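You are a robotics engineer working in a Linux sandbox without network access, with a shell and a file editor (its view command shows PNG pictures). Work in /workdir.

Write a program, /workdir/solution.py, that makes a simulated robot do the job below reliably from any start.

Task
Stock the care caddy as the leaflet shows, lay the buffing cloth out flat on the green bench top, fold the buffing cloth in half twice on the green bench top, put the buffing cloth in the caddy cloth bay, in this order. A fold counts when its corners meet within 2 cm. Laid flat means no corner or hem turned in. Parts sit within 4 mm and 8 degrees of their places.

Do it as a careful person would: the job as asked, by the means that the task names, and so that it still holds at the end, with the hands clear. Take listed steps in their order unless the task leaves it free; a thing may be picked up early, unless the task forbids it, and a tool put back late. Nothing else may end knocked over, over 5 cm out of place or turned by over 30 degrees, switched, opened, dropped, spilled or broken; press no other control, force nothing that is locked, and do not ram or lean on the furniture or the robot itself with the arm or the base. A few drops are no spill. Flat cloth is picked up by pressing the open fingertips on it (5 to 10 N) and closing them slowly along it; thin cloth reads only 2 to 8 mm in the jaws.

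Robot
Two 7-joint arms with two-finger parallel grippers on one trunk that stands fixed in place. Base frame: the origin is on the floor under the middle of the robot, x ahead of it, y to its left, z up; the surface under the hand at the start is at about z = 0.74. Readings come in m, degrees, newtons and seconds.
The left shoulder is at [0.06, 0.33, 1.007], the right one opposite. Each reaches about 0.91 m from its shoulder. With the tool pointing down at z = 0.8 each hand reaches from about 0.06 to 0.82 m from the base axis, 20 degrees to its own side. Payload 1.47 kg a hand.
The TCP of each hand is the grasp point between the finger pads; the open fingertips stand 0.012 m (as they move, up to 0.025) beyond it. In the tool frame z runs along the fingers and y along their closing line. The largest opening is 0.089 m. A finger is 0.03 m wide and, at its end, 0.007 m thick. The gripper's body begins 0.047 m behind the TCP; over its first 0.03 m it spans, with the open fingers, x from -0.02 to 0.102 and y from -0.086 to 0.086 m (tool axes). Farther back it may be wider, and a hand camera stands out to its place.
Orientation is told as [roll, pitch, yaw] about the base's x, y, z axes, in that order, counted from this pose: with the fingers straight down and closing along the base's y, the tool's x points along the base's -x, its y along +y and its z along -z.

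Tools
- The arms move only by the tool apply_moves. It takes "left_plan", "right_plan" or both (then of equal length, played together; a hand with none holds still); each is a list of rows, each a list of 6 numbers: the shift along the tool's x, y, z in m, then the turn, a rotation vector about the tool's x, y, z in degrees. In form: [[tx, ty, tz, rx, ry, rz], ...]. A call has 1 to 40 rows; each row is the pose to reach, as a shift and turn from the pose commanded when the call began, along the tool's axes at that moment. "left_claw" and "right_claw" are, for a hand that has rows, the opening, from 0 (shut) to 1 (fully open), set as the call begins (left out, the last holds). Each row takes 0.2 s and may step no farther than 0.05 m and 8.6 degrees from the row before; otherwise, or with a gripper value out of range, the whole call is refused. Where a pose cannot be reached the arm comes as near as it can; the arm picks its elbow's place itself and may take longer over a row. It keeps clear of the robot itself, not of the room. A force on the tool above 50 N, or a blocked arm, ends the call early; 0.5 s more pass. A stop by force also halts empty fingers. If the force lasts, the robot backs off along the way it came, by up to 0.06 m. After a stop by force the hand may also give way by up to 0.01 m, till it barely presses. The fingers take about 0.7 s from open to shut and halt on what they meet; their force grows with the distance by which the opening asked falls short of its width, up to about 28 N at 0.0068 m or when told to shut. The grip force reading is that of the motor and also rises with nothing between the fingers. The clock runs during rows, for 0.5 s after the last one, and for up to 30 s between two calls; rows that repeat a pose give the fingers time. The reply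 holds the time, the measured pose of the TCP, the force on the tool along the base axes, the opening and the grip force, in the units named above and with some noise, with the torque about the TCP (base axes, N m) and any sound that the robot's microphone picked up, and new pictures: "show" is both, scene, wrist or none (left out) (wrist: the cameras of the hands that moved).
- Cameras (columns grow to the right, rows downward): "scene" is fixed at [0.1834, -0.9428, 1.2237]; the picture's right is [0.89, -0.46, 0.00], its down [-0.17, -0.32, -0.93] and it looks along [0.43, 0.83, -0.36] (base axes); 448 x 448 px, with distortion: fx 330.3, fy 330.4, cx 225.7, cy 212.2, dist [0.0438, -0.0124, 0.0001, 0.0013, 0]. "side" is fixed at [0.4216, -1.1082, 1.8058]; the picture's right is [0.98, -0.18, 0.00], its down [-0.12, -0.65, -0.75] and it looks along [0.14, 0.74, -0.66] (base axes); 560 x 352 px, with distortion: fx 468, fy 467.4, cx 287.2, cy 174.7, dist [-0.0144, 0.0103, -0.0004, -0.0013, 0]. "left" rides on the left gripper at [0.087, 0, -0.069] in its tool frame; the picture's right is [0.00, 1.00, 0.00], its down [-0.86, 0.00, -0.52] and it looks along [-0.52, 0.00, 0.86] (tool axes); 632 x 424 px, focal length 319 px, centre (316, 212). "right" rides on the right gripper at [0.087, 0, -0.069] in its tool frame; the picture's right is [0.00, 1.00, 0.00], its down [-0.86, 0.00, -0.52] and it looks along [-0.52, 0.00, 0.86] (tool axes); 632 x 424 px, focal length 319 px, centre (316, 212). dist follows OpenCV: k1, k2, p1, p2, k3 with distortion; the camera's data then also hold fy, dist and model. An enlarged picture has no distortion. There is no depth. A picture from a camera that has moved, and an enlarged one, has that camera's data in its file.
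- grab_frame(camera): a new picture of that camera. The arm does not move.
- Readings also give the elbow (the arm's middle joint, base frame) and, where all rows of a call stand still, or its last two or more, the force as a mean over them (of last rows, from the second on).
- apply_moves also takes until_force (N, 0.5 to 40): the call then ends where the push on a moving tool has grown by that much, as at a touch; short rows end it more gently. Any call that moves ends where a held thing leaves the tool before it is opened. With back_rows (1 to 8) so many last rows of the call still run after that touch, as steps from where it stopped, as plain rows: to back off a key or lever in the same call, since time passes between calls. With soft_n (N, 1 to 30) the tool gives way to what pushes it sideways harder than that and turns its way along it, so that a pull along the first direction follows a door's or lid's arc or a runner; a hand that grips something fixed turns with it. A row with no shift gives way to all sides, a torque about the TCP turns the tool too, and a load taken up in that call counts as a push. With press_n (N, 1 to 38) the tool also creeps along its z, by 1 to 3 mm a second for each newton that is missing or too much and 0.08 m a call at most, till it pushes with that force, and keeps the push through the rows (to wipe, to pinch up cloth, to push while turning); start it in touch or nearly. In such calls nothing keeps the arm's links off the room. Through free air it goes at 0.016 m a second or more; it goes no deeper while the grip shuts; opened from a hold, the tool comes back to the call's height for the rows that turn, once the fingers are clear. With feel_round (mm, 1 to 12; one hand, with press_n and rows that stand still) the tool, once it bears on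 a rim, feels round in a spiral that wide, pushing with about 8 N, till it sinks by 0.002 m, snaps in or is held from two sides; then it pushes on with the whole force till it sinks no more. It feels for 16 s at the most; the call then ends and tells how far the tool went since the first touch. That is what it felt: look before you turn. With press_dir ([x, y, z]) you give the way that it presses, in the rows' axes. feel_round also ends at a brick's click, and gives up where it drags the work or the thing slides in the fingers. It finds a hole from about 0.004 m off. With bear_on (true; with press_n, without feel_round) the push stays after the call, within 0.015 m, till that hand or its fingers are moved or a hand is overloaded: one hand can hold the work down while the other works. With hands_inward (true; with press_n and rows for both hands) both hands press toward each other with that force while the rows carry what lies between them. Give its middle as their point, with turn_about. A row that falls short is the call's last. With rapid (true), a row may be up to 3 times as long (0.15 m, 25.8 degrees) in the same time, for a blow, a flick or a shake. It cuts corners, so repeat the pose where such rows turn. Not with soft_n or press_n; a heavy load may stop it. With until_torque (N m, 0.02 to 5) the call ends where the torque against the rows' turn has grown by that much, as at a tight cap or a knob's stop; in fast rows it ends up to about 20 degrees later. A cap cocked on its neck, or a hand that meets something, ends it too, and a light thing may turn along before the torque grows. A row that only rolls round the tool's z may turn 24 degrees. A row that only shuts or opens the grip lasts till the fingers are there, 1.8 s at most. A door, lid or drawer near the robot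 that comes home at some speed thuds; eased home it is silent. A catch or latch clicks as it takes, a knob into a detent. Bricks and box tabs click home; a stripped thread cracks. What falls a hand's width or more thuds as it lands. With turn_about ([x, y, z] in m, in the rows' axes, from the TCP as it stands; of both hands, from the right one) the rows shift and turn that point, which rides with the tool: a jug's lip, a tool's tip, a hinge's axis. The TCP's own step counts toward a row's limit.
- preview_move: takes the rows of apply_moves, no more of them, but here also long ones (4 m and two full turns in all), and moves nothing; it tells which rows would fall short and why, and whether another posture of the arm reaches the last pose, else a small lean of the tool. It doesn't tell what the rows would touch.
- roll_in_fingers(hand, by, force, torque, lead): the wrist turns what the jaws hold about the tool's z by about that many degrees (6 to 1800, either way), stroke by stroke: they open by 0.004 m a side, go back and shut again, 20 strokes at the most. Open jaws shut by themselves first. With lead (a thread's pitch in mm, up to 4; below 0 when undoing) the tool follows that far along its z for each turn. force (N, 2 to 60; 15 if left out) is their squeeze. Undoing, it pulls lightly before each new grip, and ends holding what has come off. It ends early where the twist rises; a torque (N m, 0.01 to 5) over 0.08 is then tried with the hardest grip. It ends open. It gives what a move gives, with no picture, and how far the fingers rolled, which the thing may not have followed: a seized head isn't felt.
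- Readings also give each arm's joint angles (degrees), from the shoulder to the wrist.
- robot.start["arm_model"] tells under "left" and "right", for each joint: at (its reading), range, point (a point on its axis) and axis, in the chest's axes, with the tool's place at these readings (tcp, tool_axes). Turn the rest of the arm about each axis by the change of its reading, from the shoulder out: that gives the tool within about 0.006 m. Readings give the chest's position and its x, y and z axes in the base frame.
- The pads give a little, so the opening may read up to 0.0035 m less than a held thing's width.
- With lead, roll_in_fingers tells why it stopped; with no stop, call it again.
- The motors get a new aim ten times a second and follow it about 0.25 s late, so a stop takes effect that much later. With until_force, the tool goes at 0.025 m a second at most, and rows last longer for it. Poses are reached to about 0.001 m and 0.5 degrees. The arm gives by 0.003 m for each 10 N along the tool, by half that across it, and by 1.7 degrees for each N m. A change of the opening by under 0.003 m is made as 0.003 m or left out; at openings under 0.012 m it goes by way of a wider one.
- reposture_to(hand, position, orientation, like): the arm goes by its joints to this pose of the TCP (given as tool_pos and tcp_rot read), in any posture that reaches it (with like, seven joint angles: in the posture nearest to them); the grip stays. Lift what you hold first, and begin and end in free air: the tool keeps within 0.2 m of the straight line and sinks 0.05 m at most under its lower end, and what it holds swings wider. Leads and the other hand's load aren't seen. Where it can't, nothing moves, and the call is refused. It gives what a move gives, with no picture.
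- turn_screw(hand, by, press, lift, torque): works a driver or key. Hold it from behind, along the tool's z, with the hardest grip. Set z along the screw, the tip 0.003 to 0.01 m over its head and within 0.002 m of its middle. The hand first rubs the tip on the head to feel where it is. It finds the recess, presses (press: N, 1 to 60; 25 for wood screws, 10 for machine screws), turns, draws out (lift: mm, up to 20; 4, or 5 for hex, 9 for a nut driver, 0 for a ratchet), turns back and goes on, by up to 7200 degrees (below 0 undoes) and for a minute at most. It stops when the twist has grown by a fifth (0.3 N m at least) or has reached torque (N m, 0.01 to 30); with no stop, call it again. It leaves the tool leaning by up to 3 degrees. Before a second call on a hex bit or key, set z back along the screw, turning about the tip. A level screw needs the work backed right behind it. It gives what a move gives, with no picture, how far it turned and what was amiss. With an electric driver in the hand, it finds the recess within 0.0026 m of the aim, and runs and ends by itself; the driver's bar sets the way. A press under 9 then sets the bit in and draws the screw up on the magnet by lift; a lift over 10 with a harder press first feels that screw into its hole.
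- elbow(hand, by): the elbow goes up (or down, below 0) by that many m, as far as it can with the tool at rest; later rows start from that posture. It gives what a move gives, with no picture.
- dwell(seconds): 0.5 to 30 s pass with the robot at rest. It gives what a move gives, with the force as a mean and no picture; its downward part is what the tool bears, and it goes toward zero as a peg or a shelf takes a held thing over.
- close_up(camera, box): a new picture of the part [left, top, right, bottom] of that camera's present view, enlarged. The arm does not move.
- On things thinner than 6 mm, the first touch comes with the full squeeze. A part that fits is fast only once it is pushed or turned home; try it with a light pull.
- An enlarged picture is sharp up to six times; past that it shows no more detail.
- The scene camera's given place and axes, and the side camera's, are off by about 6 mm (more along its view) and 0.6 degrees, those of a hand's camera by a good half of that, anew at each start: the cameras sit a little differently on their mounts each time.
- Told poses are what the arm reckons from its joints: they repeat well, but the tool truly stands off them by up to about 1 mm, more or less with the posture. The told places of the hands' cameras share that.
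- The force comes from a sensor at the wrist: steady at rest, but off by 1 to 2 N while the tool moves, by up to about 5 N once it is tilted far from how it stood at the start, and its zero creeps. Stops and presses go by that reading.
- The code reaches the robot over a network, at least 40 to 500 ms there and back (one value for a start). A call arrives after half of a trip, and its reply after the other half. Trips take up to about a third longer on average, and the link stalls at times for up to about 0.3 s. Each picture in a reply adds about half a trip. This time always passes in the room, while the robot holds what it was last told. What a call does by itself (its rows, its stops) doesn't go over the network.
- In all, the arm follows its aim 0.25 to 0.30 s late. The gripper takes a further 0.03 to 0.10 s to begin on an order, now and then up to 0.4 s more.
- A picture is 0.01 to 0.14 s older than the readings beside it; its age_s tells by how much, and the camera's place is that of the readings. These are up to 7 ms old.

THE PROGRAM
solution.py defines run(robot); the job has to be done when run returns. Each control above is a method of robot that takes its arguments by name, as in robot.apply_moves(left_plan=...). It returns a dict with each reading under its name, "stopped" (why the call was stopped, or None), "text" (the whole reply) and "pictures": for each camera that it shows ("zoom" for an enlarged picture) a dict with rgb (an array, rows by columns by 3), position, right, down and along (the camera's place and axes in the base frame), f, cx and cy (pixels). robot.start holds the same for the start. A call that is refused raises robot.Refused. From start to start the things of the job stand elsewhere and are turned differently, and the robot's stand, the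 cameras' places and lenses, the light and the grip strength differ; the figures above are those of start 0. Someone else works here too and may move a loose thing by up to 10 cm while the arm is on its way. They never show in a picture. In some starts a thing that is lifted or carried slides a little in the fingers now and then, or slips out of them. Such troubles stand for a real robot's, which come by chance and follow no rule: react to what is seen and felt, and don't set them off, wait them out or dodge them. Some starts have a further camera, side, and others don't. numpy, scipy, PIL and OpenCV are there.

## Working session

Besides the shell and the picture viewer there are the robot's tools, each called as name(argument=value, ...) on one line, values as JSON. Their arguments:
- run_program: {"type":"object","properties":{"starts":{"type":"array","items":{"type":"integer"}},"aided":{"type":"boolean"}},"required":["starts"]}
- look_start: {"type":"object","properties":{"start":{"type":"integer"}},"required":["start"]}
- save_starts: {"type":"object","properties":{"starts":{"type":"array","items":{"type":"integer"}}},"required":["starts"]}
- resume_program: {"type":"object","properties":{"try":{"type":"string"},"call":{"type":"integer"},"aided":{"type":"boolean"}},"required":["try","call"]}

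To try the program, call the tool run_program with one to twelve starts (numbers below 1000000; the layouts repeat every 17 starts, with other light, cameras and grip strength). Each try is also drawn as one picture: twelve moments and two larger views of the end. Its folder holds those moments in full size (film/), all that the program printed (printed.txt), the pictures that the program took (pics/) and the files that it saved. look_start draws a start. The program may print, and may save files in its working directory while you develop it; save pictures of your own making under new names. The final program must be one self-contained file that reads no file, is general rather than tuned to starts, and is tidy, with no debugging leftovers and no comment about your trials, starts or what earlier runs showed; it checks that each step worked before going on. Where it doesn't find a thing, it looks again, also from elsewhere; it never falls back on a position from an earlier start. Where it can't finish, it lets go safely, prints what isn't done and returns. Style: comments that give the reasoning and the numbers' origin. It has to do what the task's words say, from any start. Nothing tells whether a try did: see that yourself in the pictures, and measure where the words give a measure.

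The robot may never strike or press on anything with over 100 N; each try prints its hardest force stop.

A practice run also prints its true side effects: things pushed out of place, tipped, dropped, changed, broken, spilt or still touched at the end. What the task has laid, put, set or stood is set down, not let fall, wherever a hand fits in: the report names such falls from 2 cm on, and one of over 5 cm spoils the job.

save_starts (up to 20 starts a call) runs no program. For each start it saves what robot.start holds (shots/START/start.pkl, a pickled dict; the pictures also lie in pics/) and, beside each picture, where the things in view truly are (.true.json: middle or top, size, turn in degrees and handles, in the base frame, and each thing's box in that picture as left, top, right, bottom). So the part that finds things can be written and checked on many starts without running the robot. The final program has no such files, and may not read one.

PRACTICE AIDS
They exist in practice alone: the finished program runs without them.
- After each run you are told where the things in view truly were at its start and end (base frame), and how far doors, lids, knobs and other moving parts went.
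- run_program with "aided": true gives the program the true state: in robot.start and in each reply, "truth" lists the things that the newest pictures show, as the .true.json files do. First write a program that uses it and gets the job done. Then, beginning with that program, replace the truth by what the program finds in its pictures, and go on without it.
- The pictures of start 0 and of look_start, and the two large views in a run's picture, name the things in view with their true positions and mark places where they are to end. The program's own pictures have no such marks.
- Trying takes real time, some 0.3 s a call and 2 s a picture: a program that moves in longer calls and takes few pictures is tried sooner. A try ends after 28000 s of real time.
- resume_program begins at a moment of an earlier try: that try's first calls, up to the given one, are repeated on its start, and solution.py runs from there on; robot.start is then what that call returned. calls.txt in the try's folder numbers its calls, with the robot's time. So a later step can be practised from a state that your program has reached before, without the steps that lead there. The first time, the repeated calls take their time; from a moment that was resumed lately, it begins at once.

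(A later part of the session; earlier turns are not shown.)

View /workdir/v/a.png

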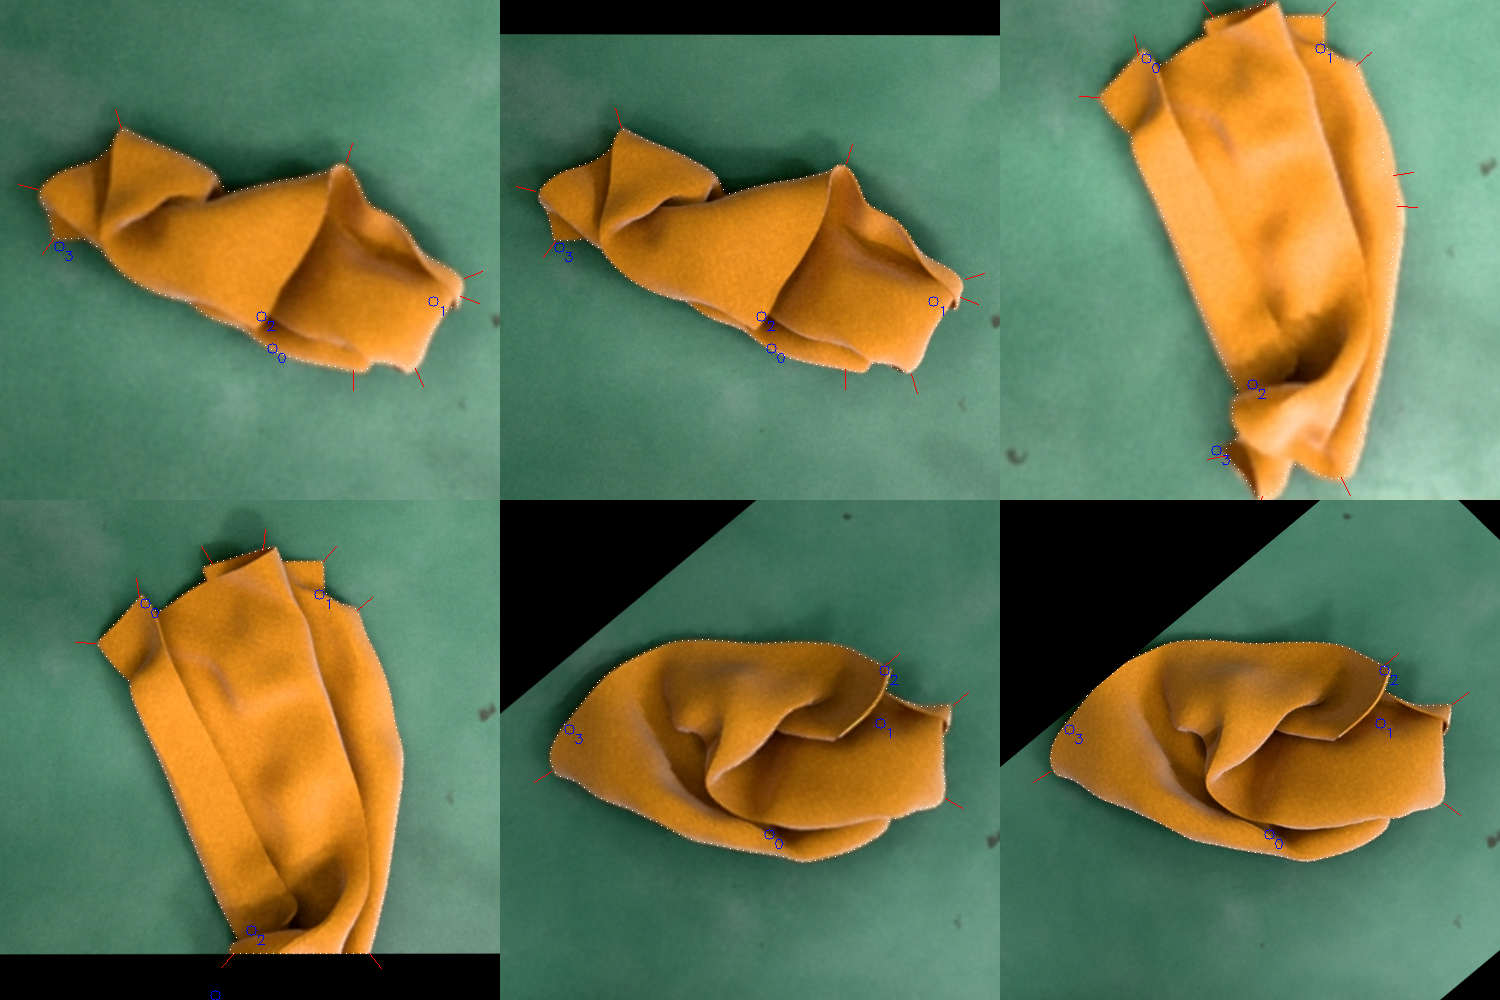

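```bash
cd /workdir && ls -la . dev && wc -l dev/*.py && cat mk.sh && cat dev/a_motion.py
```

```text
.:
total 128
drwxr-xr-x  9 agent agent  4096 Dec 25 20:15 .
drwxr-xr-x 22 root  root   4096 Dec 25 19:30 ..
drwxr-xr-x  2 agent agent  4096 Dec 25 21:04 __pycache__
drwxr-xr-x  2 agent agent  4096 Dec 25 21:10 dev
-rwxr-xr-x  1 agent agent   137 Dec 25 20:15 mk.sh
drwxr-xr-x  2 agent agent  4096 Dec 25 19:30 pics
drwxr-xr-x 38 agent agent  4096 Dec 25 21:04 runs
drwxr-xr-x 19 agent agent  4096 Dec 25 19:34 shots
-rw-r--r--  1 agent agent 85900 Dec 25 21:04 solution.py
drwxr-xr-x  3 agent agent  4096 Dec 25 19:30 start0
-rw-r--r--  1 agent agent   489 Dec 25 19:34 summ.py
drwxr-xr-x  2 agent agent  4096 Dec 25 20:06 v

dev:
total 268
drwxr-xr-x 2 agent agent  4096 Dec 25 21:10 .
drwxr-xr-x 9 agent agent  4096 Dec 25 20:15 ..
-rw-r--r-- 1 agent agent 16308 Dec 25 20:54 a_motion.py
-rw-r--r-- 1 agent agent 10616 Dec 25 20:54 b_view.py
-rw-r--r-- 1 agent agent 24861 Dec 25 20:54 c_find.py
-rw-r--r-- 1 agent agent 12290 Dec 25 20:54 d_bench.py
-rw-r--r-- 1 agent agent  2290 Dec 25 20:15 dbg.py
-rw-r--r-- 1 agent agent  1306 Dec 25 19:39 e1.py
-rw-r--r-- 1 agent agent  2192 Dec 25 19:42 e2.py
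-rw-r--r-- 1 agent agent   563 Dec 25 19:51 e3.py
-rw-r--r-- 1 agent agent   486 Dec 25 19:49 e3h.py
-rw-r--r-- 1 agent agent  1334 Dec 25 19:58 e4.py
-rw-r--r-- 1 agent agent  1006 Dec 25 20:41 e5.py
-rw-r--r-- 1 agent agent 16992 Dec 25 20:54 e_stock.py
-rw-r--r-- 1 agent agent  6251 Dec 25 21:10 f_cloth.py
-rw-r--r-- 1 agent agent   758 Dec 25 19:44 fitik.py
-rw-r--r-- 1 agent agent  1606 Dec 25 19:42 kin0.py
-rw-r--r-- 1 agent agent  2247 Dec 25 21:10 ld.py
-rw-r--r-- 1 agent agent  3255 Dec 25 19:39 lib0.py
-rw-r--r-- 1 agent agent   164 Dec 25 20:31 quiet.py
-rw-r--r-- 1 agent agent  1220 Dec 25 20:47 r1.py
-rw-r--r-- 1 agent agent   560 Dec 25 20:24 r2.py
-rw-r--r-- 1 agent agent   826 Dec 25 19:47 show.py
-rw-r--r-- 1 agent agent   582 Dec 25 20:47 t_br.py
-rw-r--r-- 1 agent agent  2050 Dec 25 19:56 t_cad.py
-rw-r--r-- 1 agent agent   627 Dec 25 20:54 t_cal.py
-rw-r--r-- 1 agent agent  1927 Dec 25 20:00 t_col.py
-rw-r--r-- 1 agent agent  1798 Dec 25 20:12 t_col2.py
-rw-r--r-- 1 agent agent   755 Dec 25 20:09 t_find.py
-rw-r--r-- 1 agent agent   282 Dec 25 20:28 t_ih.py
-rw-r--r-- 1 agent agent   878 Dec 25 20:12 t_item.py
-rw-r--r-- 1 agent agent   809 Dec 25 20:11 t_item2.py
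-rw-r--r-- 1 agent agent   660 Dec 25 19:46 t_kin.py
-rw-r--r-- 1 agent agent   880 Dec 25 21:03 t_l.py
-rw-r--r-- 1 agent agent   473 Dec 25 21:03 t_l2.py
-rw-r--r-- 1 agent agent   995 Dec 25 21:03 t_l3.py
-rw-r--r-- 1 agent agent   716 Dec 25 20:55 t_lay.py
-rw-r--r-- 1 agent agent  1460 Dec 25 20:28 t_m.py
-rw-r--r-- 1 agent agent   592 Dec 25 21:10 t_o.py
-rw-r--r-- 1 agent agent   769 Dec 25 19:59 t_prof.py
-rw-r--r-- 1 agent agent   925 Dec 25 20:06 t_prof2.py
-rw-r--r-- 1 agent agent   614 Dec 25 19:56 t_rect.py
-rw-r--r-- 1 agent agent   323 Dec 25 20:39 t_s.py
-rw-r--r-- 1 agent agent  1518 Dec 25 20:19 t_v.py
-rw-r--r-- 1 agent agent   160 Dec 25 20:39 t_who.py
-rw-r--r-- 1 agent agent   396 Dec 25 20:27 t_ws.py
-rw-r--r-- 1 agent agent  1695 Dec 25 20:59 x0.py
-rw-r--r-- 1 agent agent   684 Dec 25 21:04 x1.py
   358 dev/a_motion.py
   205 dev/b_view.py
   461 dev/c_find.py
   231 dev/d_bench.py
    40 dev/dbg.py
    27 dev/e1.py
    34 dev/e2.py
    10 dev/e3.py
    10 dev/e3h.py
    21 dev/e4.py
    16 dev/e5.py
   317 dev/e_stock.py
   106 dev/f_cloth.py
    13 dev/fitik.py
    33 dev/kin0.py
    33 dev/ld.py
    61 dev/lib0.py
     4 dev/quiet.py
    18 dev/r1.py
    10 dev/r2.py
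    15 dev/show.py
     8 dev/t_br.py
    39 dev/t_cad.py
     6 dev/t_cal.py
    25 dev/t_col.py
    26 dev/t_col2.py
     7 dev/t_find.py
     7 dev/t_ih.py
    19 dev/t_item.py
    16 dev/t_item2.py
    10 dev/t_kin.py
    13 dev/t_l.py
     5 dev/t_l2.py
    18 dev/t_l3.py
    15 dev/t_lay.py
    18 dev/t_m.py
     8 dev/t_o.py
    11 dev/t_prof.py
    12 dev/t_prof2.py
    11 dev/t_rect.py
     6 dev/t_s.py
    21 dev/t_v.py
     4 dev/t_who.py
     6 dev/t_ws.py
    25 dev/x0.py
    14 dev/x1.py
  2373 total
#!/bin/sh
cd /workdir/dev && cat [a-h]_*.py dbg.py "$@" > ../solution.py && python3 -m py_compile ../solution.py && wc -l ../solution.py
import cv2
import numpy as np
from scipy import ndimage, optimize
from scipy.spatial.transform import Rotation

HANDS = ("left", "right")
OTHER = {"left": "right", "right": "left"}
UP = np.array([0.0, 0.0, 1.0])
BENCH = 0.74                                # height of the bench top, as given

# ---------------------------------------------------------------------------
# The hand, from the robot's description
# ---------------------------------------------------------------------------
FINGERS_DOWN = np.diag([-1.0, 1.0, -1.0])   # tool axes at roll = pitch = yaw = 0
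FULL_OPENING = 0.089
CAMERA_AT = np.array([0.087, 0.0, -0.069])  # in the tool's frame


class Failed(Exception):
    """A step could not be done; the text says which."""


def tip_length(opening):
    """How far the fingertips stand beyond the TCP. They swing on links, from
    0.012 m when open to 0.025 m (the values between: touched on the bench)."""
    return float(np.interp(opening, [0.0, 0.022, 0.044, 0.067, 0.089],
                           [0.0242, 0.025, 0.0237, 0.0195, 0.012]))


def hand_boxes(opening):
    """The hand as boxes (two corners each, tool frame), measured in pictures
    of one hand taken by the other. The first ten are the fingers and their links."""
    tip, pad = tip_length(opening), opening / 2
    finger = [(0.0, 0.008, 0.008), (0.008, 0.040, 0.014), (0.040, 0.052, 0.024),
              (0.052, 0.064, 0.033), (0.064, 0.095, 0.044)]     # from and to (behind the tip), thickness
    boxes = [[(-0.016, side * pad, tip - end), (0.016, side * (pad + thick), tip - start)]
             for side in (1, -1) for start, end, thick in finger]
    boxes += [[(-0.024, -0.053, -0.100), (0.030, 0.053, -0.047)],     # body
              [(-0.038, -0.053, -0.190), (0.038, 0.053, -0.100)],
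              [(-0.058, -0.016, -0.122), (-0.030, 0.016, -0.080)],    # box on its back
              [(0.030, -0.006, -0.130), (0.075, 0.006, -0.090)],      # the camera and its stalk
              [(0.073, -0.016, -0.100), (0.112, 0.016, -0.063)]]
    return np.array(boxes)


def box_points(box, spacing):
    """Points on a box's faces, corners included, at most `spacing` apart."""
    counts = np.ceil(np.abs(box[1] - box[0]) / spacing).astype(int) + 1
    index = np.indices(counts).reshape(3, -1).T
    index = index[((index == 0) | (index == counts - 1)).any(1)]
    return box[0] + index / (counts - 1) * (box[1] - box[0])


def hand_points(opening, spacing=0.011):
    return np.vstack([box_points(box, spacing) for box in hand_boxes(opening)])


class Block:
    """An obstacle: a box whose upright edges are rounded by `radius`, so also a cylinder."""

    def __init__(self, centre, axes, half, radius=0.0):
        self.centre, self.axes, self.half, self.radius = centre, axes, np.array(half), radius

    def points(self):
        return self.centre + box_points(np.array([-self.half, self.half]), 0.05) @ self.axes.T

    def distance(self, points):
        beyond = np.maximum(np.abs((points - self.centre) @ self.axes) - self.half, 0)
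        sideways = np.maximum(np.hypot(beyond[..., 0], beyond[..., 1]) - self.radius, 0)
        return np.hypot(sideways, beyond[..., 2])


def turn(axis, angle):
    """Rotation matrix about a unit axis, angle in radians (Rodrigues)."""
    x, y, z = axis
    cross = np.array([[0, -z, y], [z, 0, -x], [-y, x, 0]])
    return np.eye(3) + np.sin(angle) * cross + (1 - np.cos(angle)) * cross @ cross


def rotvec(matrix):
    return Rotation.from_matrix(matrix).as_rotvec()


def heading(degrees):
    """Level unit vector at that angle from the base's x."""
    return np.array([np.cos(np.radians(degrees)), np.sin(np.radians(degrees)), 0.0])


def bearing(vector):
    return float(np.degrees(np.arctan2(vector[1], vector[0])))


def wrap(degrees, period=360.0):
    return (degrees + period / 2) % period - period / 2


def unit(vector):
    return np.asarray(vector, float) / max(np.linalg.norm(vector), 1e-9)


def at(xy, z):
    return np.array([xy[0], xy[1], z], float)


def attitude(yaw, lean=0.0, toward=0.0):
    """Tool axes: fingers down, turned by yaw, then leant so that the tips
    swing by `lean` degrees toward the heading `toward`."""
    return (turn(np.cross(heading(toward), UP), np.radians(lean))
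            @ turn(UP, np.radians(yaw)) @ FINGERS_DOWN)


# ---------------------------------------------------------------------------
# Kinematics. The robot does not keep its arms off the room, so every path is
# first played through on this model.
# ---------------------------------------------------------------------------
class Chain:
    """One arm, built from robot.start["arm_model"]."""

    HAND = hand_points(0.06, spacing=0.035)

    def __init__(self, model, chest):
        self.zero = np.radians(model["at"])
        self.limits = np.radians(model["range"])
        self.points = np.array(model["point"]) + chest
        self.axes = np.array([unit(a) for a in model["axis"]])
        self.tcp = np.array(model["tcp"]) + chest
        self.tool = np.array(model["tool_axes"]).T
        self.shoulder = self.points[0]

    def forward(self, q):
        """TCP, tool axes, and each joint's point and axis at the angles q."""
        rot, shift = np.eye(3), np.zeros(3)
        points, axes = np.empty((7, 3)), np.empty((7, 3))
        for i in range(7):
            points[i] = rot @ self.points[i] + shift
            axes[i] = rot @ self.axes[i]
            rot = rot @ turn(self.axes[i], q[i] - self.zero[i])
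            shift = points[i] - rot @ self.points[i]
        return rot @ self.tcp + shift, rot @ self.tool, points, axes

    @staticmethod
    def swivel(points):
        """Angle of the elbow about the line shoulder-wrist; 0 is on top, and
        it grows toward the robot's left."""
        line = unit(points[4] - points[0])
        left = unit(np.cross(UP, line))
        elbow = points[3] - points[0]
        return np.arctan2(elbow @ left, elbow @ np.cross(line, left))

    def solve(self, q, pos, rot, swivel=None, rounds=8):
        """Joint angles for a pose by least-norm steps from q, which is how
        the robot itself picks its elbow. None if the pose is not reached."""
        q = np.array(q, float)
        for _ in range(rounds):
            p, r, points, axes = self.forward(q)
            error = np.r_[pos - p, rotvec(rot @ r.T)]
            jac = np.vstack([np.cross(axes, p - points).T, axes.T])
            if swivel is not None:
                now = self.swivel(points)
                slope = [(self.swivel(self.forward(q + 1e-4 * e)[2]) - now) / 1e-4
                         for e in np.eye(7)]
                jac = np.vstack([jac, 0.2 * np.array(slope)])
                error = np.r_[error, 0.2 * (swivel - now)]
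            if np.abs(error).max() < 3e-4:
                return q
            step = jac.T @ np.linalg.solve(jac @ jac.T + 1e-5 * np.eye(len(error)), error)
            q += step * min(1.0, 0.4 / np.abs(step).max())
        return None

    def posture(self, pos, rot, swivel):
        """Joint angles with the elbow above, swung by `swivel` (radians)."""
        azimuth = np.radians(bearing(pos - self.shoulder))
        sense = self.axes[0][2]        # the left arm counts its odd joints the other way
        side = np.sign(swivel)
        seed = np.array([sense * (azimuth - 1.3 * side), -0.5 * abs(side),
                         sense * 1.3 * side, 1.9, 0.0, 1.2, 0.0])
        r = self.forward(seed)[1]
        seed[6] = sense * np.arctan2(rot[:, 0] @ r[:, 1], rot[:, 0] @ r[:, 0])
        q = self.solve(seed, pos, rot, swivel, rounds=40)
        if q is None:
            return None
        q[0::2] = wrap(q[0::2], 2 * np.pi)
        return q

    def spheres(self, q):
        """Centres and radii of spheres round the links and on the hand. The
        housings at the elbow stand 0.115 m out to one side, those at the wrist 0.08 m."""
        p, r, points, axes = self.forward(q)
        elbow, wrist = points[3], points[4]
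        housing = elbow + 0.07 * axes[3]
        arm = [elbow, housing, points[2], 0.6 * housing + 0.4 * wrist, 0.3 * elbow + 0.7 * wrist,
               wrist + 0.035 * axes[5], wrist - 0.035 * axes[5], points[6]]
        return (np.vstack([arm, p - 0.21 * r[:, 2], p + self.HAND @ r.T]),
                np.r_[np.full(9, 0.048), np.zeros(len(self.HAND))])


def between(start, goal, share, spin):
    """The pose part of the way from start to goal. `spin` adds whole turns
    about the fingers' axis, to go round the way that joint 7 has room for."""
    (p0, r0), (p1, r1) = start, goal
    axis = np.cross(r0[:, 2], r1[:, 2])
    swing = np.arctan2(np.linalg.norm(axis), r0[:, 2] @ r1[:, 2])
    axis = unit(axis)
    rest = (turn(axis, swing) @ r0).T @ r1
    twist = np.arctan2(rest[1, 0], rest[0, 0]) + 2 * np.pi * spin
    return (p0 + share * (p1 - p0), turn(axis, share * swing) @ r0 @ turn(UP, share * twist),
            np.degrees(np.hypot(swing, twist)))


class Rig:
    """The robot, moved by poses in the base frame."""

    # The left elbow leans inward, away from the wall beside the bench, and far
    # enough that the upper arm never passes the upright, where it could flip.
    SWIVEL = {"left": np.radians(-30.0), "right": 0.0}
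    # Room kept to the joints' ends (degrees): near them the robot swings its elbow.
    MARGIN = np.radians([[12, 12, 12, 22, 12, 12, 35], [12, 12, 12, 10, 12, 12, 35]])

    def __init__(self, robot):
        self.robot = robot
        self.now = robot.start
        chest = np.array(robot.start["chest position"])
        self.chain = {h: Chain(robot.start["arm_model"][h], chest) for h in HANDS}
        self.mount = {h: np.zeros(6) for h in HANDS}   # the cameras' errors, once measured
        self.light = {}                                # the green top's colour in each
        self.wall_y = None
        self.obstacles = []      # Blocks that the whole arm keeps off

    def call(self, name, **args):
        reply = getattr(self.robot, name)(**args)
        if "left_tool_pos" in reply:
            self.now = reply
        return reply

    def pose(self, hand):
        rot = Rotation.from_euler("xyz", self.now[hand + "_tcp_rot"], degrees=True)
        return np.array(self.now[hand + "_tool_pos"]), rot.as_matrix() @ FINGERS_DOWN

    def joints(self, hand):
        return np.radians(self.now[hand + "_joint angles"])

    def opening(self, hand):
        return self.now[hand + "_gripper_width"]

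    def force(self, hand):
        return np.array(self.now[hand + "_wrist_force"])

    # -- planning -------------------------------------------------------------
    def room(self, hand, q):
        """The arm's least distance from the wall and the other obstacles."""
        centres, radii = self.chain[hand].spheres(q)
        least = 1.0 if self.wall_y is None else (self.wall_y - centres[:, 1] - radii).min()
        for block in self.obstacles:
            least = min(least, (block.distance(centres) - radii).min())
        return least

    def slack(self, hand, q):
        """The least room that any joint has beyond its margin (radians)."""
        low, high = self.chain[hand].limits.T
        return (np.array([q - low, high - q]) - self.MARGIN).min()

    def follow(self, hand, q, poses, lenient=False):
        """Joint angles after the poses, or None if the arm falls short or comes too
        near a joint's end or an obstacle (unless it is leaving). What was planned
        is done leniently, as the elbow is never quite where the plan had it."""
        slack = min(self.slack(hand, q) - 0.03, 0) - 0.12 * lenient
        room = min(self.room(hand, q) - 0.004, 0.008) - 0.004 * lenient
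        for pos, rot in poses:
            q = self.chain[hand].solve(q, pos, rot)
            if q is None or self.slack(hand, q) < slack or self.room(hand, q) < room:
                return None
        return q

    def fits(self, hand, poses):
        """Whether the hand, in its usual posture, can go through these poses."""
        q = self.chain[hand].posture(*poses[0], self.SWIVEL[hand])
        if q is None or self.slack(hand, q) < 0 or self.room(hand, q) < 0.012:
            return False
        rows = self.rows({hand: poses[0]}, {hand: poses[1:]}, 0.08, 20.0)[hand]
        return self.follow(hand, q, rows) is not None

    def way(self, hand, path, start=None, lenient=False):
        """The whole turns about the fingers (see `between`) with which the arm
        gets along the path, from where it is or after `start`; None if it can't."""
        q, here = self.joints(hand), self.pose(hand)
        if start is not None:
            q, here = self.follow(hand, q, self.rows({hand: here}, {hand: [start]}, 0.04, 10.0)[hand], lenient), start
        for spin in (0, 1, -1) if q is not None else ():
            rows = self.rows({hand: here}, {hand: path}, 0.04, 10.0, {hand: spin})[hand]
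            if self.follow(hand, q, rows, lenient) is not None:
                return spin
        return None

    @staticmethod
    def rows(starts, paths, step, degrees, spins=None):
        """The hands' paths, cut alike into rows of at most step and degrees."""
        here = dict(starts)
        rows = {h: [] for h in paths}
        for i in range(len(next(iter(paths.values())))):
            spin = {h: spins[h] if spins and i == 0 else 0 for h in paths}
            count = max(max(np.linalg.norm(paths[h][i][0] - here[h][0]) / step,
                            between(here[h], paths[h][i], 0, spin[h])[2] / degrees) for h in paths)
            count = max(1, int(np.ceil(count)))
            for h in paths:
                rows[h] += [between(here[h], paths[h][i], k / count, spin[h])[:2]
                            for k in range(1, count + 1)]
                here[h] = paths[h][i]
        return rows

    # -- moving ---------------------------------------------------------------
    def play(self, paths, step=0.04, degrees=8.0, hold=0, grip=None, **options):
        """Move the hands together through their lists of (position, axes)."""
        starts = {h: self.pose(h) for h in paths}
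        spins = {h: self.way(h, paths[h]) for h in paths}
        for h in paths:
            if spins[h] is None:
                spins[h] = self.way(h, paths[h], lenient=True)
            if spins[h] is None:
                raise Failed(f"the {h} arm has no clear way to {np.round(paths[h][-1][0], 3)}")
        rows = self.rows(starts, paths, step, degrees, spins)
        rows = {h: r + r[-1:] * hold for h, r in rows.items()}
        count = len(next(iter(rows.values())))
        for first in range(0, count, 40):
            for h in paths:
                pos, rot = starts[h]
                part = rows[h][first:first + 40]
                options[h + "_plan"] = [np.r_[(p - pos) @ rot, np.degrees(rotvec(rot.T @ r))].tolist()
                                        for p, r in part]
                if grip is not None:
                    options[h + "_claw"] = float(np.clip(grip / FULL_OPENING, 0, 1))
                starts[h] = part[-1]
            reply = self.call("apply_moves", **options)
            if reply["stopped"]:
                break
        return reply

    def go(self, hand, pos, rot=None, **options):
        rot = self.pose(hand)[1] if rot is None else rot
        return self.play({hand: [(np.asarray(pos, float), rot)]}, **options)

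    def grip(self, hands, opening, rows=1, **options):
        """Set the opening (m) with the arms at rest."""
        for h in [hands] if isinstance(hands, str) else hands:
            options[h + "_plan"] = [[0.0] * 6] * rows
            options[h + "_claw"] = float(np.clip(opening / FULL_OPENING, 0, 1))
        return self.call("apply_moves", **options)

    def settle_elbow(self, hand, tolerance=8.0):
        """Bring the elbow back to its usual place; the tool stays."""
        chain, (pos, rot) = self.chain[hand], self.pose(hand)
        q = self.joints(hand)
        goal = chain.posture(pos, rot, self.SWIVEL[hand])
        if goal is None or self.slack(hand, goal) < -0.2:
            return
        if np.abs(goal - q).max() < np.radians(tolerance):
            return
        self.call("reposture_to", hand=hand, position=pos.tolist(),
                  orientation=list(self.now[hand + "_tcp_rot"]), like=np.degrees(goal).tolist())
```

```bash
cd /workdir && cat dev/b_view.py dev/f_cloth.py
```

```text
# ---------------------------------------------------------------------------
# Pictures
# ---------------------------------------------------------------------------
# Each camera has its own cast and brightness, so pictures are scaled till the
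# green top has this colour. The paints are ranges of hue (degrees), saturation
# and brightness after that, measured on the things and widened for shadows.
GREEN_TOP = np.array([0.6, 1.0, 0.8], np.float32)
PAINTS = {
    "green": ((128, 172), (0.16, 0.72), (0.20, 1.9)),
    "wood": ((18, 42), (0.38, 0.70), (0.45, 2.3)),
    "orange": ((16, 39), (0.60, 1.00), (0.55, 9.0)),
    "yellow": ((38, 62), (0.55, 1.00), (0.45, 9.0)),
    "red": ((-15, 19), (0.62, 1.00), (0.30, 9.0)),
    "blue": ((198, 230), (0.40, 1.00), (0.35, 9.0)),
    "emerald": ((66, 156), (0.63, 1.00), (0.30, 2.2)),     # glossy: over wood it turns olive
    "grey": ((172, 260), (0.04, 0.40), (0.25, 2.1)),
    "paper": ((-30, 330), (0.00, 0.20), (1.05, 9.0)),
    "white": ((-30, 330), (0.00, 0.26), (0.60, 9.0)),
    "black": ((-30, 330), (0.00, 1.00), (0.00, 1.25)),
}


class View:
    """A picture with its camera. `mount` is how the hand camera truly sits
    against its told place: a shift (m) and a turn (radians) in its own axes.
    `light` is the green top's colour in this camera, if already known."""

    def __init__(self, picture, mount=np.zeros(6), light=None):
        self.rgb = np.ascontiguousarray(picture["rgb"])
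        self.f, self.middle = picture["f"], np.array([picture["cx"], picture["cy"]])
        axes = np.column_stack([picture["right"], picture["down"], picture["along"]])
        self.told = np.array(picture["position"]), Rotation.from_matrix(axes).as_matrix()
        self.seat(mount)
        smooth = cv2.GaussianBlur(self.rgb.astype(np.float32), (0, 0), 0.8)    # against the grain
        if light is None:
            hue, saturation, value = cv2.split(cv2.cvtColor(smooth, cv2.COLOR_RGB2HSV))
            green = (hue > 115) & (hue < 180) & (saturation > 0.25) & (value > 40)
            light = np.median(smooth[green], 0) if green.mean() > 0.05 else None
        self.light = light
        self.smooth = smooth / 115 if light is None else smooth / light * GREEN_TOP
        self.hue, self.saturation, self.value = cv2.split(cv2.cvtColor(self.smooth, cv2.COLOR_RGB2HSV))
        self.hue[self.hue > 330] -= 360
        self.log = np.log(self.smooth + 0.2)               # in this, edges in shadow count as much
        self.free = np.ones(self.hue.shape, np.float32)    # 0 where the hand hides the room
        self.painted = {}

    def paint(self, name):
        """1 where the picture has that colour, else 0."""
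        if name not in self.painted:
            mask = self.free > 0
            for channel, (low, high) in zip((self.hue, self.saturation, self.value), PAINTS[name]):
                mask &= (channel >= low) & (channel <= high)
            if name == "black":                # a glossy cap's top mirrors the lamp as grey
                mask &= (self.value < 0.75) | (self.saturation < 0.25)
            if name in ("black", "white"):     # as against the green top in shadow, or worn pale
                mask &= (self.hue < 128) | (self.hue > 172) | (self.saturation < 0.2) | (self.value < 0.2)
            self.painted[name] = mask.astype(np.float32)
        return self.painted[name]

    def edges(self):
        """How sharply the colour changes at each pixel; all strong edges count alike."""
        slopes = np.dstack([cv2.Sobel(self.log, cv2.CV_32F, dx, 1 - dx, scale=0.125) for dx in (0, 1)])
        return np.minimum(np.linalg.norm(slopes, axis=2), 0.08)

    def without(self, bodies, margin=3, base=None):
        """A copy of `free` (or base) with these convex point sets blotted out."""
        mask = (self.free if base is None else base).copy()
        for points in bodies:
            points = points[(points - self.pos) @ self.axes[:, 2] > 0.005]
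            if len(points) > 2:
                hull = cv2.convexHull(np.clip(self.project(points), -5000, 5000).round().astype(np.int32))
                cv2.fillConvexPoly(mask, hull, 0)
                if margin:
                    cv2.polylines(mask, [hull], True, 0, 2 * margin)
        return mask

    def seat(self, mount):
        pos, axes = self.told
        self.pos = pos + axes @ mount[:3]
        self.axes = axes @ Rotation.from_rotvec(mount[3:]).as_matrix()

    def project(self, points):
        local = (np.asarray(points) - self.pos) @ self.axes
        return self.f * local[..., :2] / np.maximum(local[..., 2:], 1e-3) + self.middle - 0.5

    def onto(self, pixels, z):
        """Where the rays through these pixels meet the level z."""
        flat = (np.asarray(pixels, float) + 0.5 - self.middle) / self.f
        rays = np.concatenate([flat, np.ones(flat.shape[:-1] + (1,))], -1) @ self.axes.T
        return self.pos + rays * (z - self.pos[2]) / rays[..., 2:]

    def inside(self, pixels, border=0):
        height, width = self.rgb.shape[:2]
        return ((pixels[..., 0] >= border) & (pixels[..., 0] <= width - 1 - border)
                & (pixels[..., 1] >= border) & (pixels[..., 1] <= height - 1 - border))

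    @staticmethod
    def sample(image, pixels):
        """The image's values at these pixels (any shape), 0 outside."""
        flat = np.asarray(pixels, np.float32).reshape(-1, 2)
        padded = np.vstack([flat, np.zeros((1000 - len(flat) % 1000, 2), np.float32)]).reshape(-1, 1000, 2)
        values = cv2.remap(image, np.clip(padded, -9, 9000), None, cv2.INTER_LINEAR)
        return values.reshape((-1,) + image.shape[2:])[:len(flat)].reshape(
            pixels.shape[:-1] + image.shape[2:])


def hand_view(rig, hand, reply=None):
    """A new picture of that hand's camera (or the reply's), with the fingers blotted out."""
    reply = reply or rig.call("grab_frame", camera=hand)
    view = View(reply["pictures"][hand], rig.mount[hand], rig.light.get(hand))
    rig.light[hand] = view.light
    pos, rot = rig.pose(hand)
    fingers = [pos + box_points(box, 0.02) @ rot.T for box in hand_boxes(rig.opening(hand))[:10]]
    # Until the camera's mount is measured, the fingers may stand 12 px off.
    view.free = view.without(fingers, margin=4 if rig.mount[hand].any() else 14)
    return view


def climb(score, start, steps, rounds=3):
    """Local search for the best score; `score` takes many rows of parameters at once."""
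    offsets = np.indices([3] * len(start)).reshape(len(start), -1).T - 1
    offsets = offsets[np.argsort(np.abs(offsets).sum(1))]      # staying put wins a tie
    best, steps = np.array(start, float), np.array(steps, float)
    while rounds:
        values = score(best + offsets * steps)
        best = best + offsets[np.argmax(values)] * steps
        if np.argmax(values) == 0:
            steps, rounds = steps / 2, rounds - 1
    return best, float(values.max())


def placed(poses, local):
    """Local points put at many level poses (rows of x, y, yaw in radians)."""
    poses = np.asarray(poses, np.float32)
    local = np.asarray(local, np.float32)
    cos, sin = np.cos(poses[..., 2:]), np.sin(poses[..., 2:])
    x = poses[..., :1] + cos * local[:, 0] - sin * local[:, 1]
    y = poses[..., 1:2] + sin * local[:, 0] + cos * local[:, 1]
    return np.stack([x, y, np.broadcast_to(local[:, 2], x.shape)], -1)


def share(view, image, points, least=0.25):
    """For each row of points, the mean of `image` over those in sight; too
    few in sight count as that many, which lowers the result."""
    pixels = view.project(points)
    seen = view.sample(view.free, pixels)
    return (view.sample(image, pixels) * seen).sum(-1) / np.maximum(seen.sum(-1), least * seen.shape[-1])


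def level_grid(low, high, cell, z):
    """Points of a level grid; the first index runs along x, the second along y."""
    cell = np.broadcast_to(cell, 2)
    x, y = np.meshgrid(*(np.arange(low[i], high[i], cell[i]) for i in (0, 1)), indexing="ij")
    return np.stack([x, y, np.full_like(x, z)], -1)


def edge_pixels(view, points):
    """Pixels and unit normals of edges, each given as a point and a second one along it."""
    pixels = view.project(points[:, 0])
    along = view.project(points[:, 1]) - pixels
    normals = np.stack([along[:, 1], -along[:, 0]], 1)
    return pixels, normals / np.maximum(np.linalg.norm(normals, axis=1, keepdims=True), 1e-9)


def find_edges(view, image, points, outward, reach, signed=True):
    """Look for a step in `image` across a model's outline. `points` lie on the
    outline, `outward` points off it. Gives, for each point, the step's pixel,
    the outline's normal in the picture and the step's strength (0: none).
    A signed step has to rise outward; else any change of colour counts."""
    pixels, normals = edge_pixels(view, points)
    off = view.project(points[:, 0] + 0.001 * outward) - pixels
    normals *= np.where((normals * off).sum(1) < 0, -1, 1)[:, None]
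    offsets = np.arange(-reach - 1, reach + 1.01, 0.5)
    lines = pixels[:, None] + offsets[:, None] * normals[:, None]
    profile = view.sample(image, lines)
    slope = profile[:, 2:] - profile[:, :-2]
    slope = slope if signed else np.linalg.norm(slope, axis=-1)
    # Of two like steps the nearer is preferred.
    best = np.argmax((slope * (1 - 0.4 * (offsets[1:-1] / (reach + 1)) ** 2))[:, 1:-1], axis=1) + 1
    index = np.arange(len(best))
    before, peak, after = (slope[index, best + k] for k in (-1, 0, 1))
    shift = np.clip(0.25 * (after - before) / np.maximum(2 * peak - before - after, 1e-6), -0.5, 0.5)
    seen = view.inside(lines[:, 0], 1) & view.inside(lines[:, -1], 1) & (peak >= before) & (peak >= after)
    found = pixels + (offsets[best + 1] + shift)[:, None] * normals
    return found, normals, np.where(seen, np.maximum(peak, 0), 0)


def circle_outline(centre, radius, count):
    """Points on a level circle (each with a second one a little along it), and their outward directions."""
    angles = np.arange(count) * 2 * np.pi / count
    out = np.stack([np.cos(angles), np.sin(angles), np.zeros(count)], 1)
    points = np.asarray(centre) + radius * out
    return np.stack([points, points + 0.001 * np.cross(UP, out)], 1), out


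def line_outline(start, end, outward, count):
    start, end = np.asarray(start, float), np.asarray(end, float)
    points = start + np.linspace(0.1, 0.9, count)[:, None] * (end - start)
    return np.stack([points, points + 0.001 * unit(end - start)], 1), np.tile(outward, (count, 1))


def joined(parts):
    return np.concatenate([p[0] for p in parts]), np.concatenate([p[1] for p in parts])


# ---------------------------------------------------------------------------
# The cloth as seen from above
# ---------------------------------------------------------------------------
SIDE = 0.25         # the cloth is a square of this side


def cross2(a, b):
    return a[..., 0] * b[..., 1] - a[..., 1] * b[..., 0]


class Tip:
    """A point that sticks out of the outline. `inward` halves its angle, and
    `merit` is near 1 for one of the cloth's own corners that lies flat and alone."""

    def __init__(self, point, inward, angle, merit):
        self.point, self.inward, self.angle, self.merit = point, inward, angle, merit


class Outline:
    """The cloth's outline on the level z: `points` run round it 1 mm apart, counter-clockwise."""

    CELL = 0.001

    def __init__(self, view, pixels, z):
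        self.view, self.pixels, self.z = view, pixels, z
        rim = max(cv2.findContours(pixels, cv2.RETR_EXTERNAL, cv2.CHAIN_APPROX_NONE)[0], key=len)[:, 0]
        self.whole = view.sample(cv2.erode(view.free, np.ones((5, 5)), borderValue=0), rim).min() > 0.5
        points = ndimage.gaussian_filter1d(view.onto(rim, z)[:, :2], 1.0, axis=0, mode="wrap")
        self.area = cross2(points, np.roll(points, -1, 0)).sum() / 2
        points, self.area = points[::1 if self.area > 0 else -1], abs(self.area)
        closed = np.vstack([points, points[:1]])
        run = np.r_[0, np.cumsum(np.linalg.norm(np.diff(closed, axis=0), axis=1))]
        steps = np.arange(0, run[-1], self.CELL)
        self.points = np.stack([np.interp(steps, run, closed[:, i]) for i in (0, 1)], 1)
        self.middle = at((self.points.min(0) + self.points.max(0)) / 2, z)

    @staticmethod
    def paint(view, mask):
        """The cloth's pixels, or None. Its rounded edges shine pale, so the
        orange is grown by a little into whatever is redder than green."""
        red, green = view.smooth[..., 0], view.smooth[..., 1]
        orange = (view.hue > 14) & (view.hue < 40) & (view.saturation > 0.52) & (mask > 0.5)
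        orange = cv2.morphologyEx(orange.astype(np.uint8), cv2.MORPH_OPEN, np.ones((3, 3)))
        reach = 2 * int(view.f / 110) + 1
        pixels = cv2.dilate(orange, np.ones((reach, reach))) & (red > 1.1 * green) & (mask > 0.5)
        count, labels, stats, _ = cv2.connectedComponentsWithStats(pixels)
        if count < 2 or stats[1:, cv2.CC_STAT_AREA].max() < (view.f / 15) ** 2:
            return None
        return ndimage.binary_fill_holes(labels == 1 + np.argmax(stats[1:, cv2.CC_STAT_AREA])).astype(np.uint8)

    def covers(self, points):
        return self.view.sample(self.pixels.astype(np.float32), self.view.project(points))

    def tips(self):
        """Every bulge of the outline. An own corner has straight hems that meet sharply at a
        right angle, and no crease close by; where a fold ends, the outline is rounded."""
        points, count = self.points, len(self.points)
        back, ahead = np.roll(points, 9, 0) - points, np.roll(points, -9, 0) - points
        angles = np.degrees(np.arctan2(cross2(ahead, back), (ahead * back).sum(1))) % 360
        sharpest = (angles == ndimage.minimum_filter1d(angles, 17, mode="wrap")) & (angles < 152)
        edges, tips = self.view.edges() * self.view.f / 319, []
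        inner = cv2.erode(self.pixels, np.ones((2 * int(self.view.f / 130) + 1,) * 2)).astype(np.float32)
        for i in np.flatnonzero(sharpest):
            ways, feet, bends = [], [], []
            for sense in (1, -1):
                hem = points[(i + sense * np.arange(3, 20)) % count]
                _, spread, axes = np.linalg.svd(hem - hem.mean(0))
                ways.append(axes[0] * np.sign(axes[0] @ (hem[-1] - hem[0])))
                feet.append(hem.mean(0))
                bends.append(spread[1] / np.sqrt(len(hem)))
            angle = np.degrees(np.arctan2(cross2(*ways), ways[0] @ ways[1])) % 360
            inward = at(turn(UP, np.radians(angle / 2))[:2, :2] @ ways[0], 0)
            meet = feet[0] + ways[0] * cross2(feet[1] - feet[0], ways[1]) / max(cross2(*ways), 0.2)
            blunt = np.linalg.norm(points - meet, axis=1).min()
            patch = self.view.project(at(points[i], self.z) + 0.018 * inward
                                      + level_grid((-0.016, -0.016), (0.016, 0.016), 0.001, 0))
            seen = self.view.sample(inner, patch)
            creased = ((self.view.sample(edges, patch) > 0.03) * seen).sum() / max(seen.sum(), 100)
            merit = np.exp(-((angle - 90) / 25) ** 2 - (max(blunt - 0.0012, 0) / 0.0015) ** 2
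                           - (max(bends) / 0.0008) ** 2 - (creased / 0.15) ** 2)
            tip = Tip(at(meet if blunt < 0.003 else points[i], self.z), inward, angle, merit)
            tip.info = blunt, max(bends), creased
            tips.append(tip)
        return tips

    def quadrangle(self):
        """The four corners of the quadrangle that follows the outline best, in its
        order, and how far from it the outline strays at most."""
        hull = cv2.convexHull(self.points.astype(np.float32))
        corners = cv2.boxPoints(cv2.minAreaRect(hull)).astype(float)
        corners = corners[::1 if cross2(corners[1] - corners[0], corners[2] - corners[1]) > 0 else -1]
        for _ in range(3):
            ways = np.array([unit(b - a) for a, b in zip(corners, np.roll(corners, -1, 0))])
            nearest = np.argmin(np.abs(cross2(ways, self.points[:, None] - corners)), 1)
            if np.bincount(nearest, minlength=4).min() < 20:
                return np.c_[corners, np.full(4, self.z)], 1.0
            lines = [cv2.fitLine(self.points[nearest == k].astype(np.float32) * 1000, cv2.DIST_HUBER, 0, 0.01, 0.01)[:, 0]
                     for k in range(4)]
            corners = np.array([a[2:] + a[:2] * cross2(b[2:] - a[2:], b[:2]) / cross2(a[:2], b[:2])
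                                for a, b in zip(np.roll(lines, 1, 0), lines)], float) / 1000
        ways = np.array([unit(b - a) for a, b in zip(corners, np.roll(corners, -1, 0))])
        stray = np.abs(cross2(ways, self.points[:, None] - corners)).min(1).max()
        missing = np.linalg.norm(self.points[:, None] - corners, axis=2).min(0).max()
        return np.c_[corners, np.full(4, self.z)], max(stray, missing)
```

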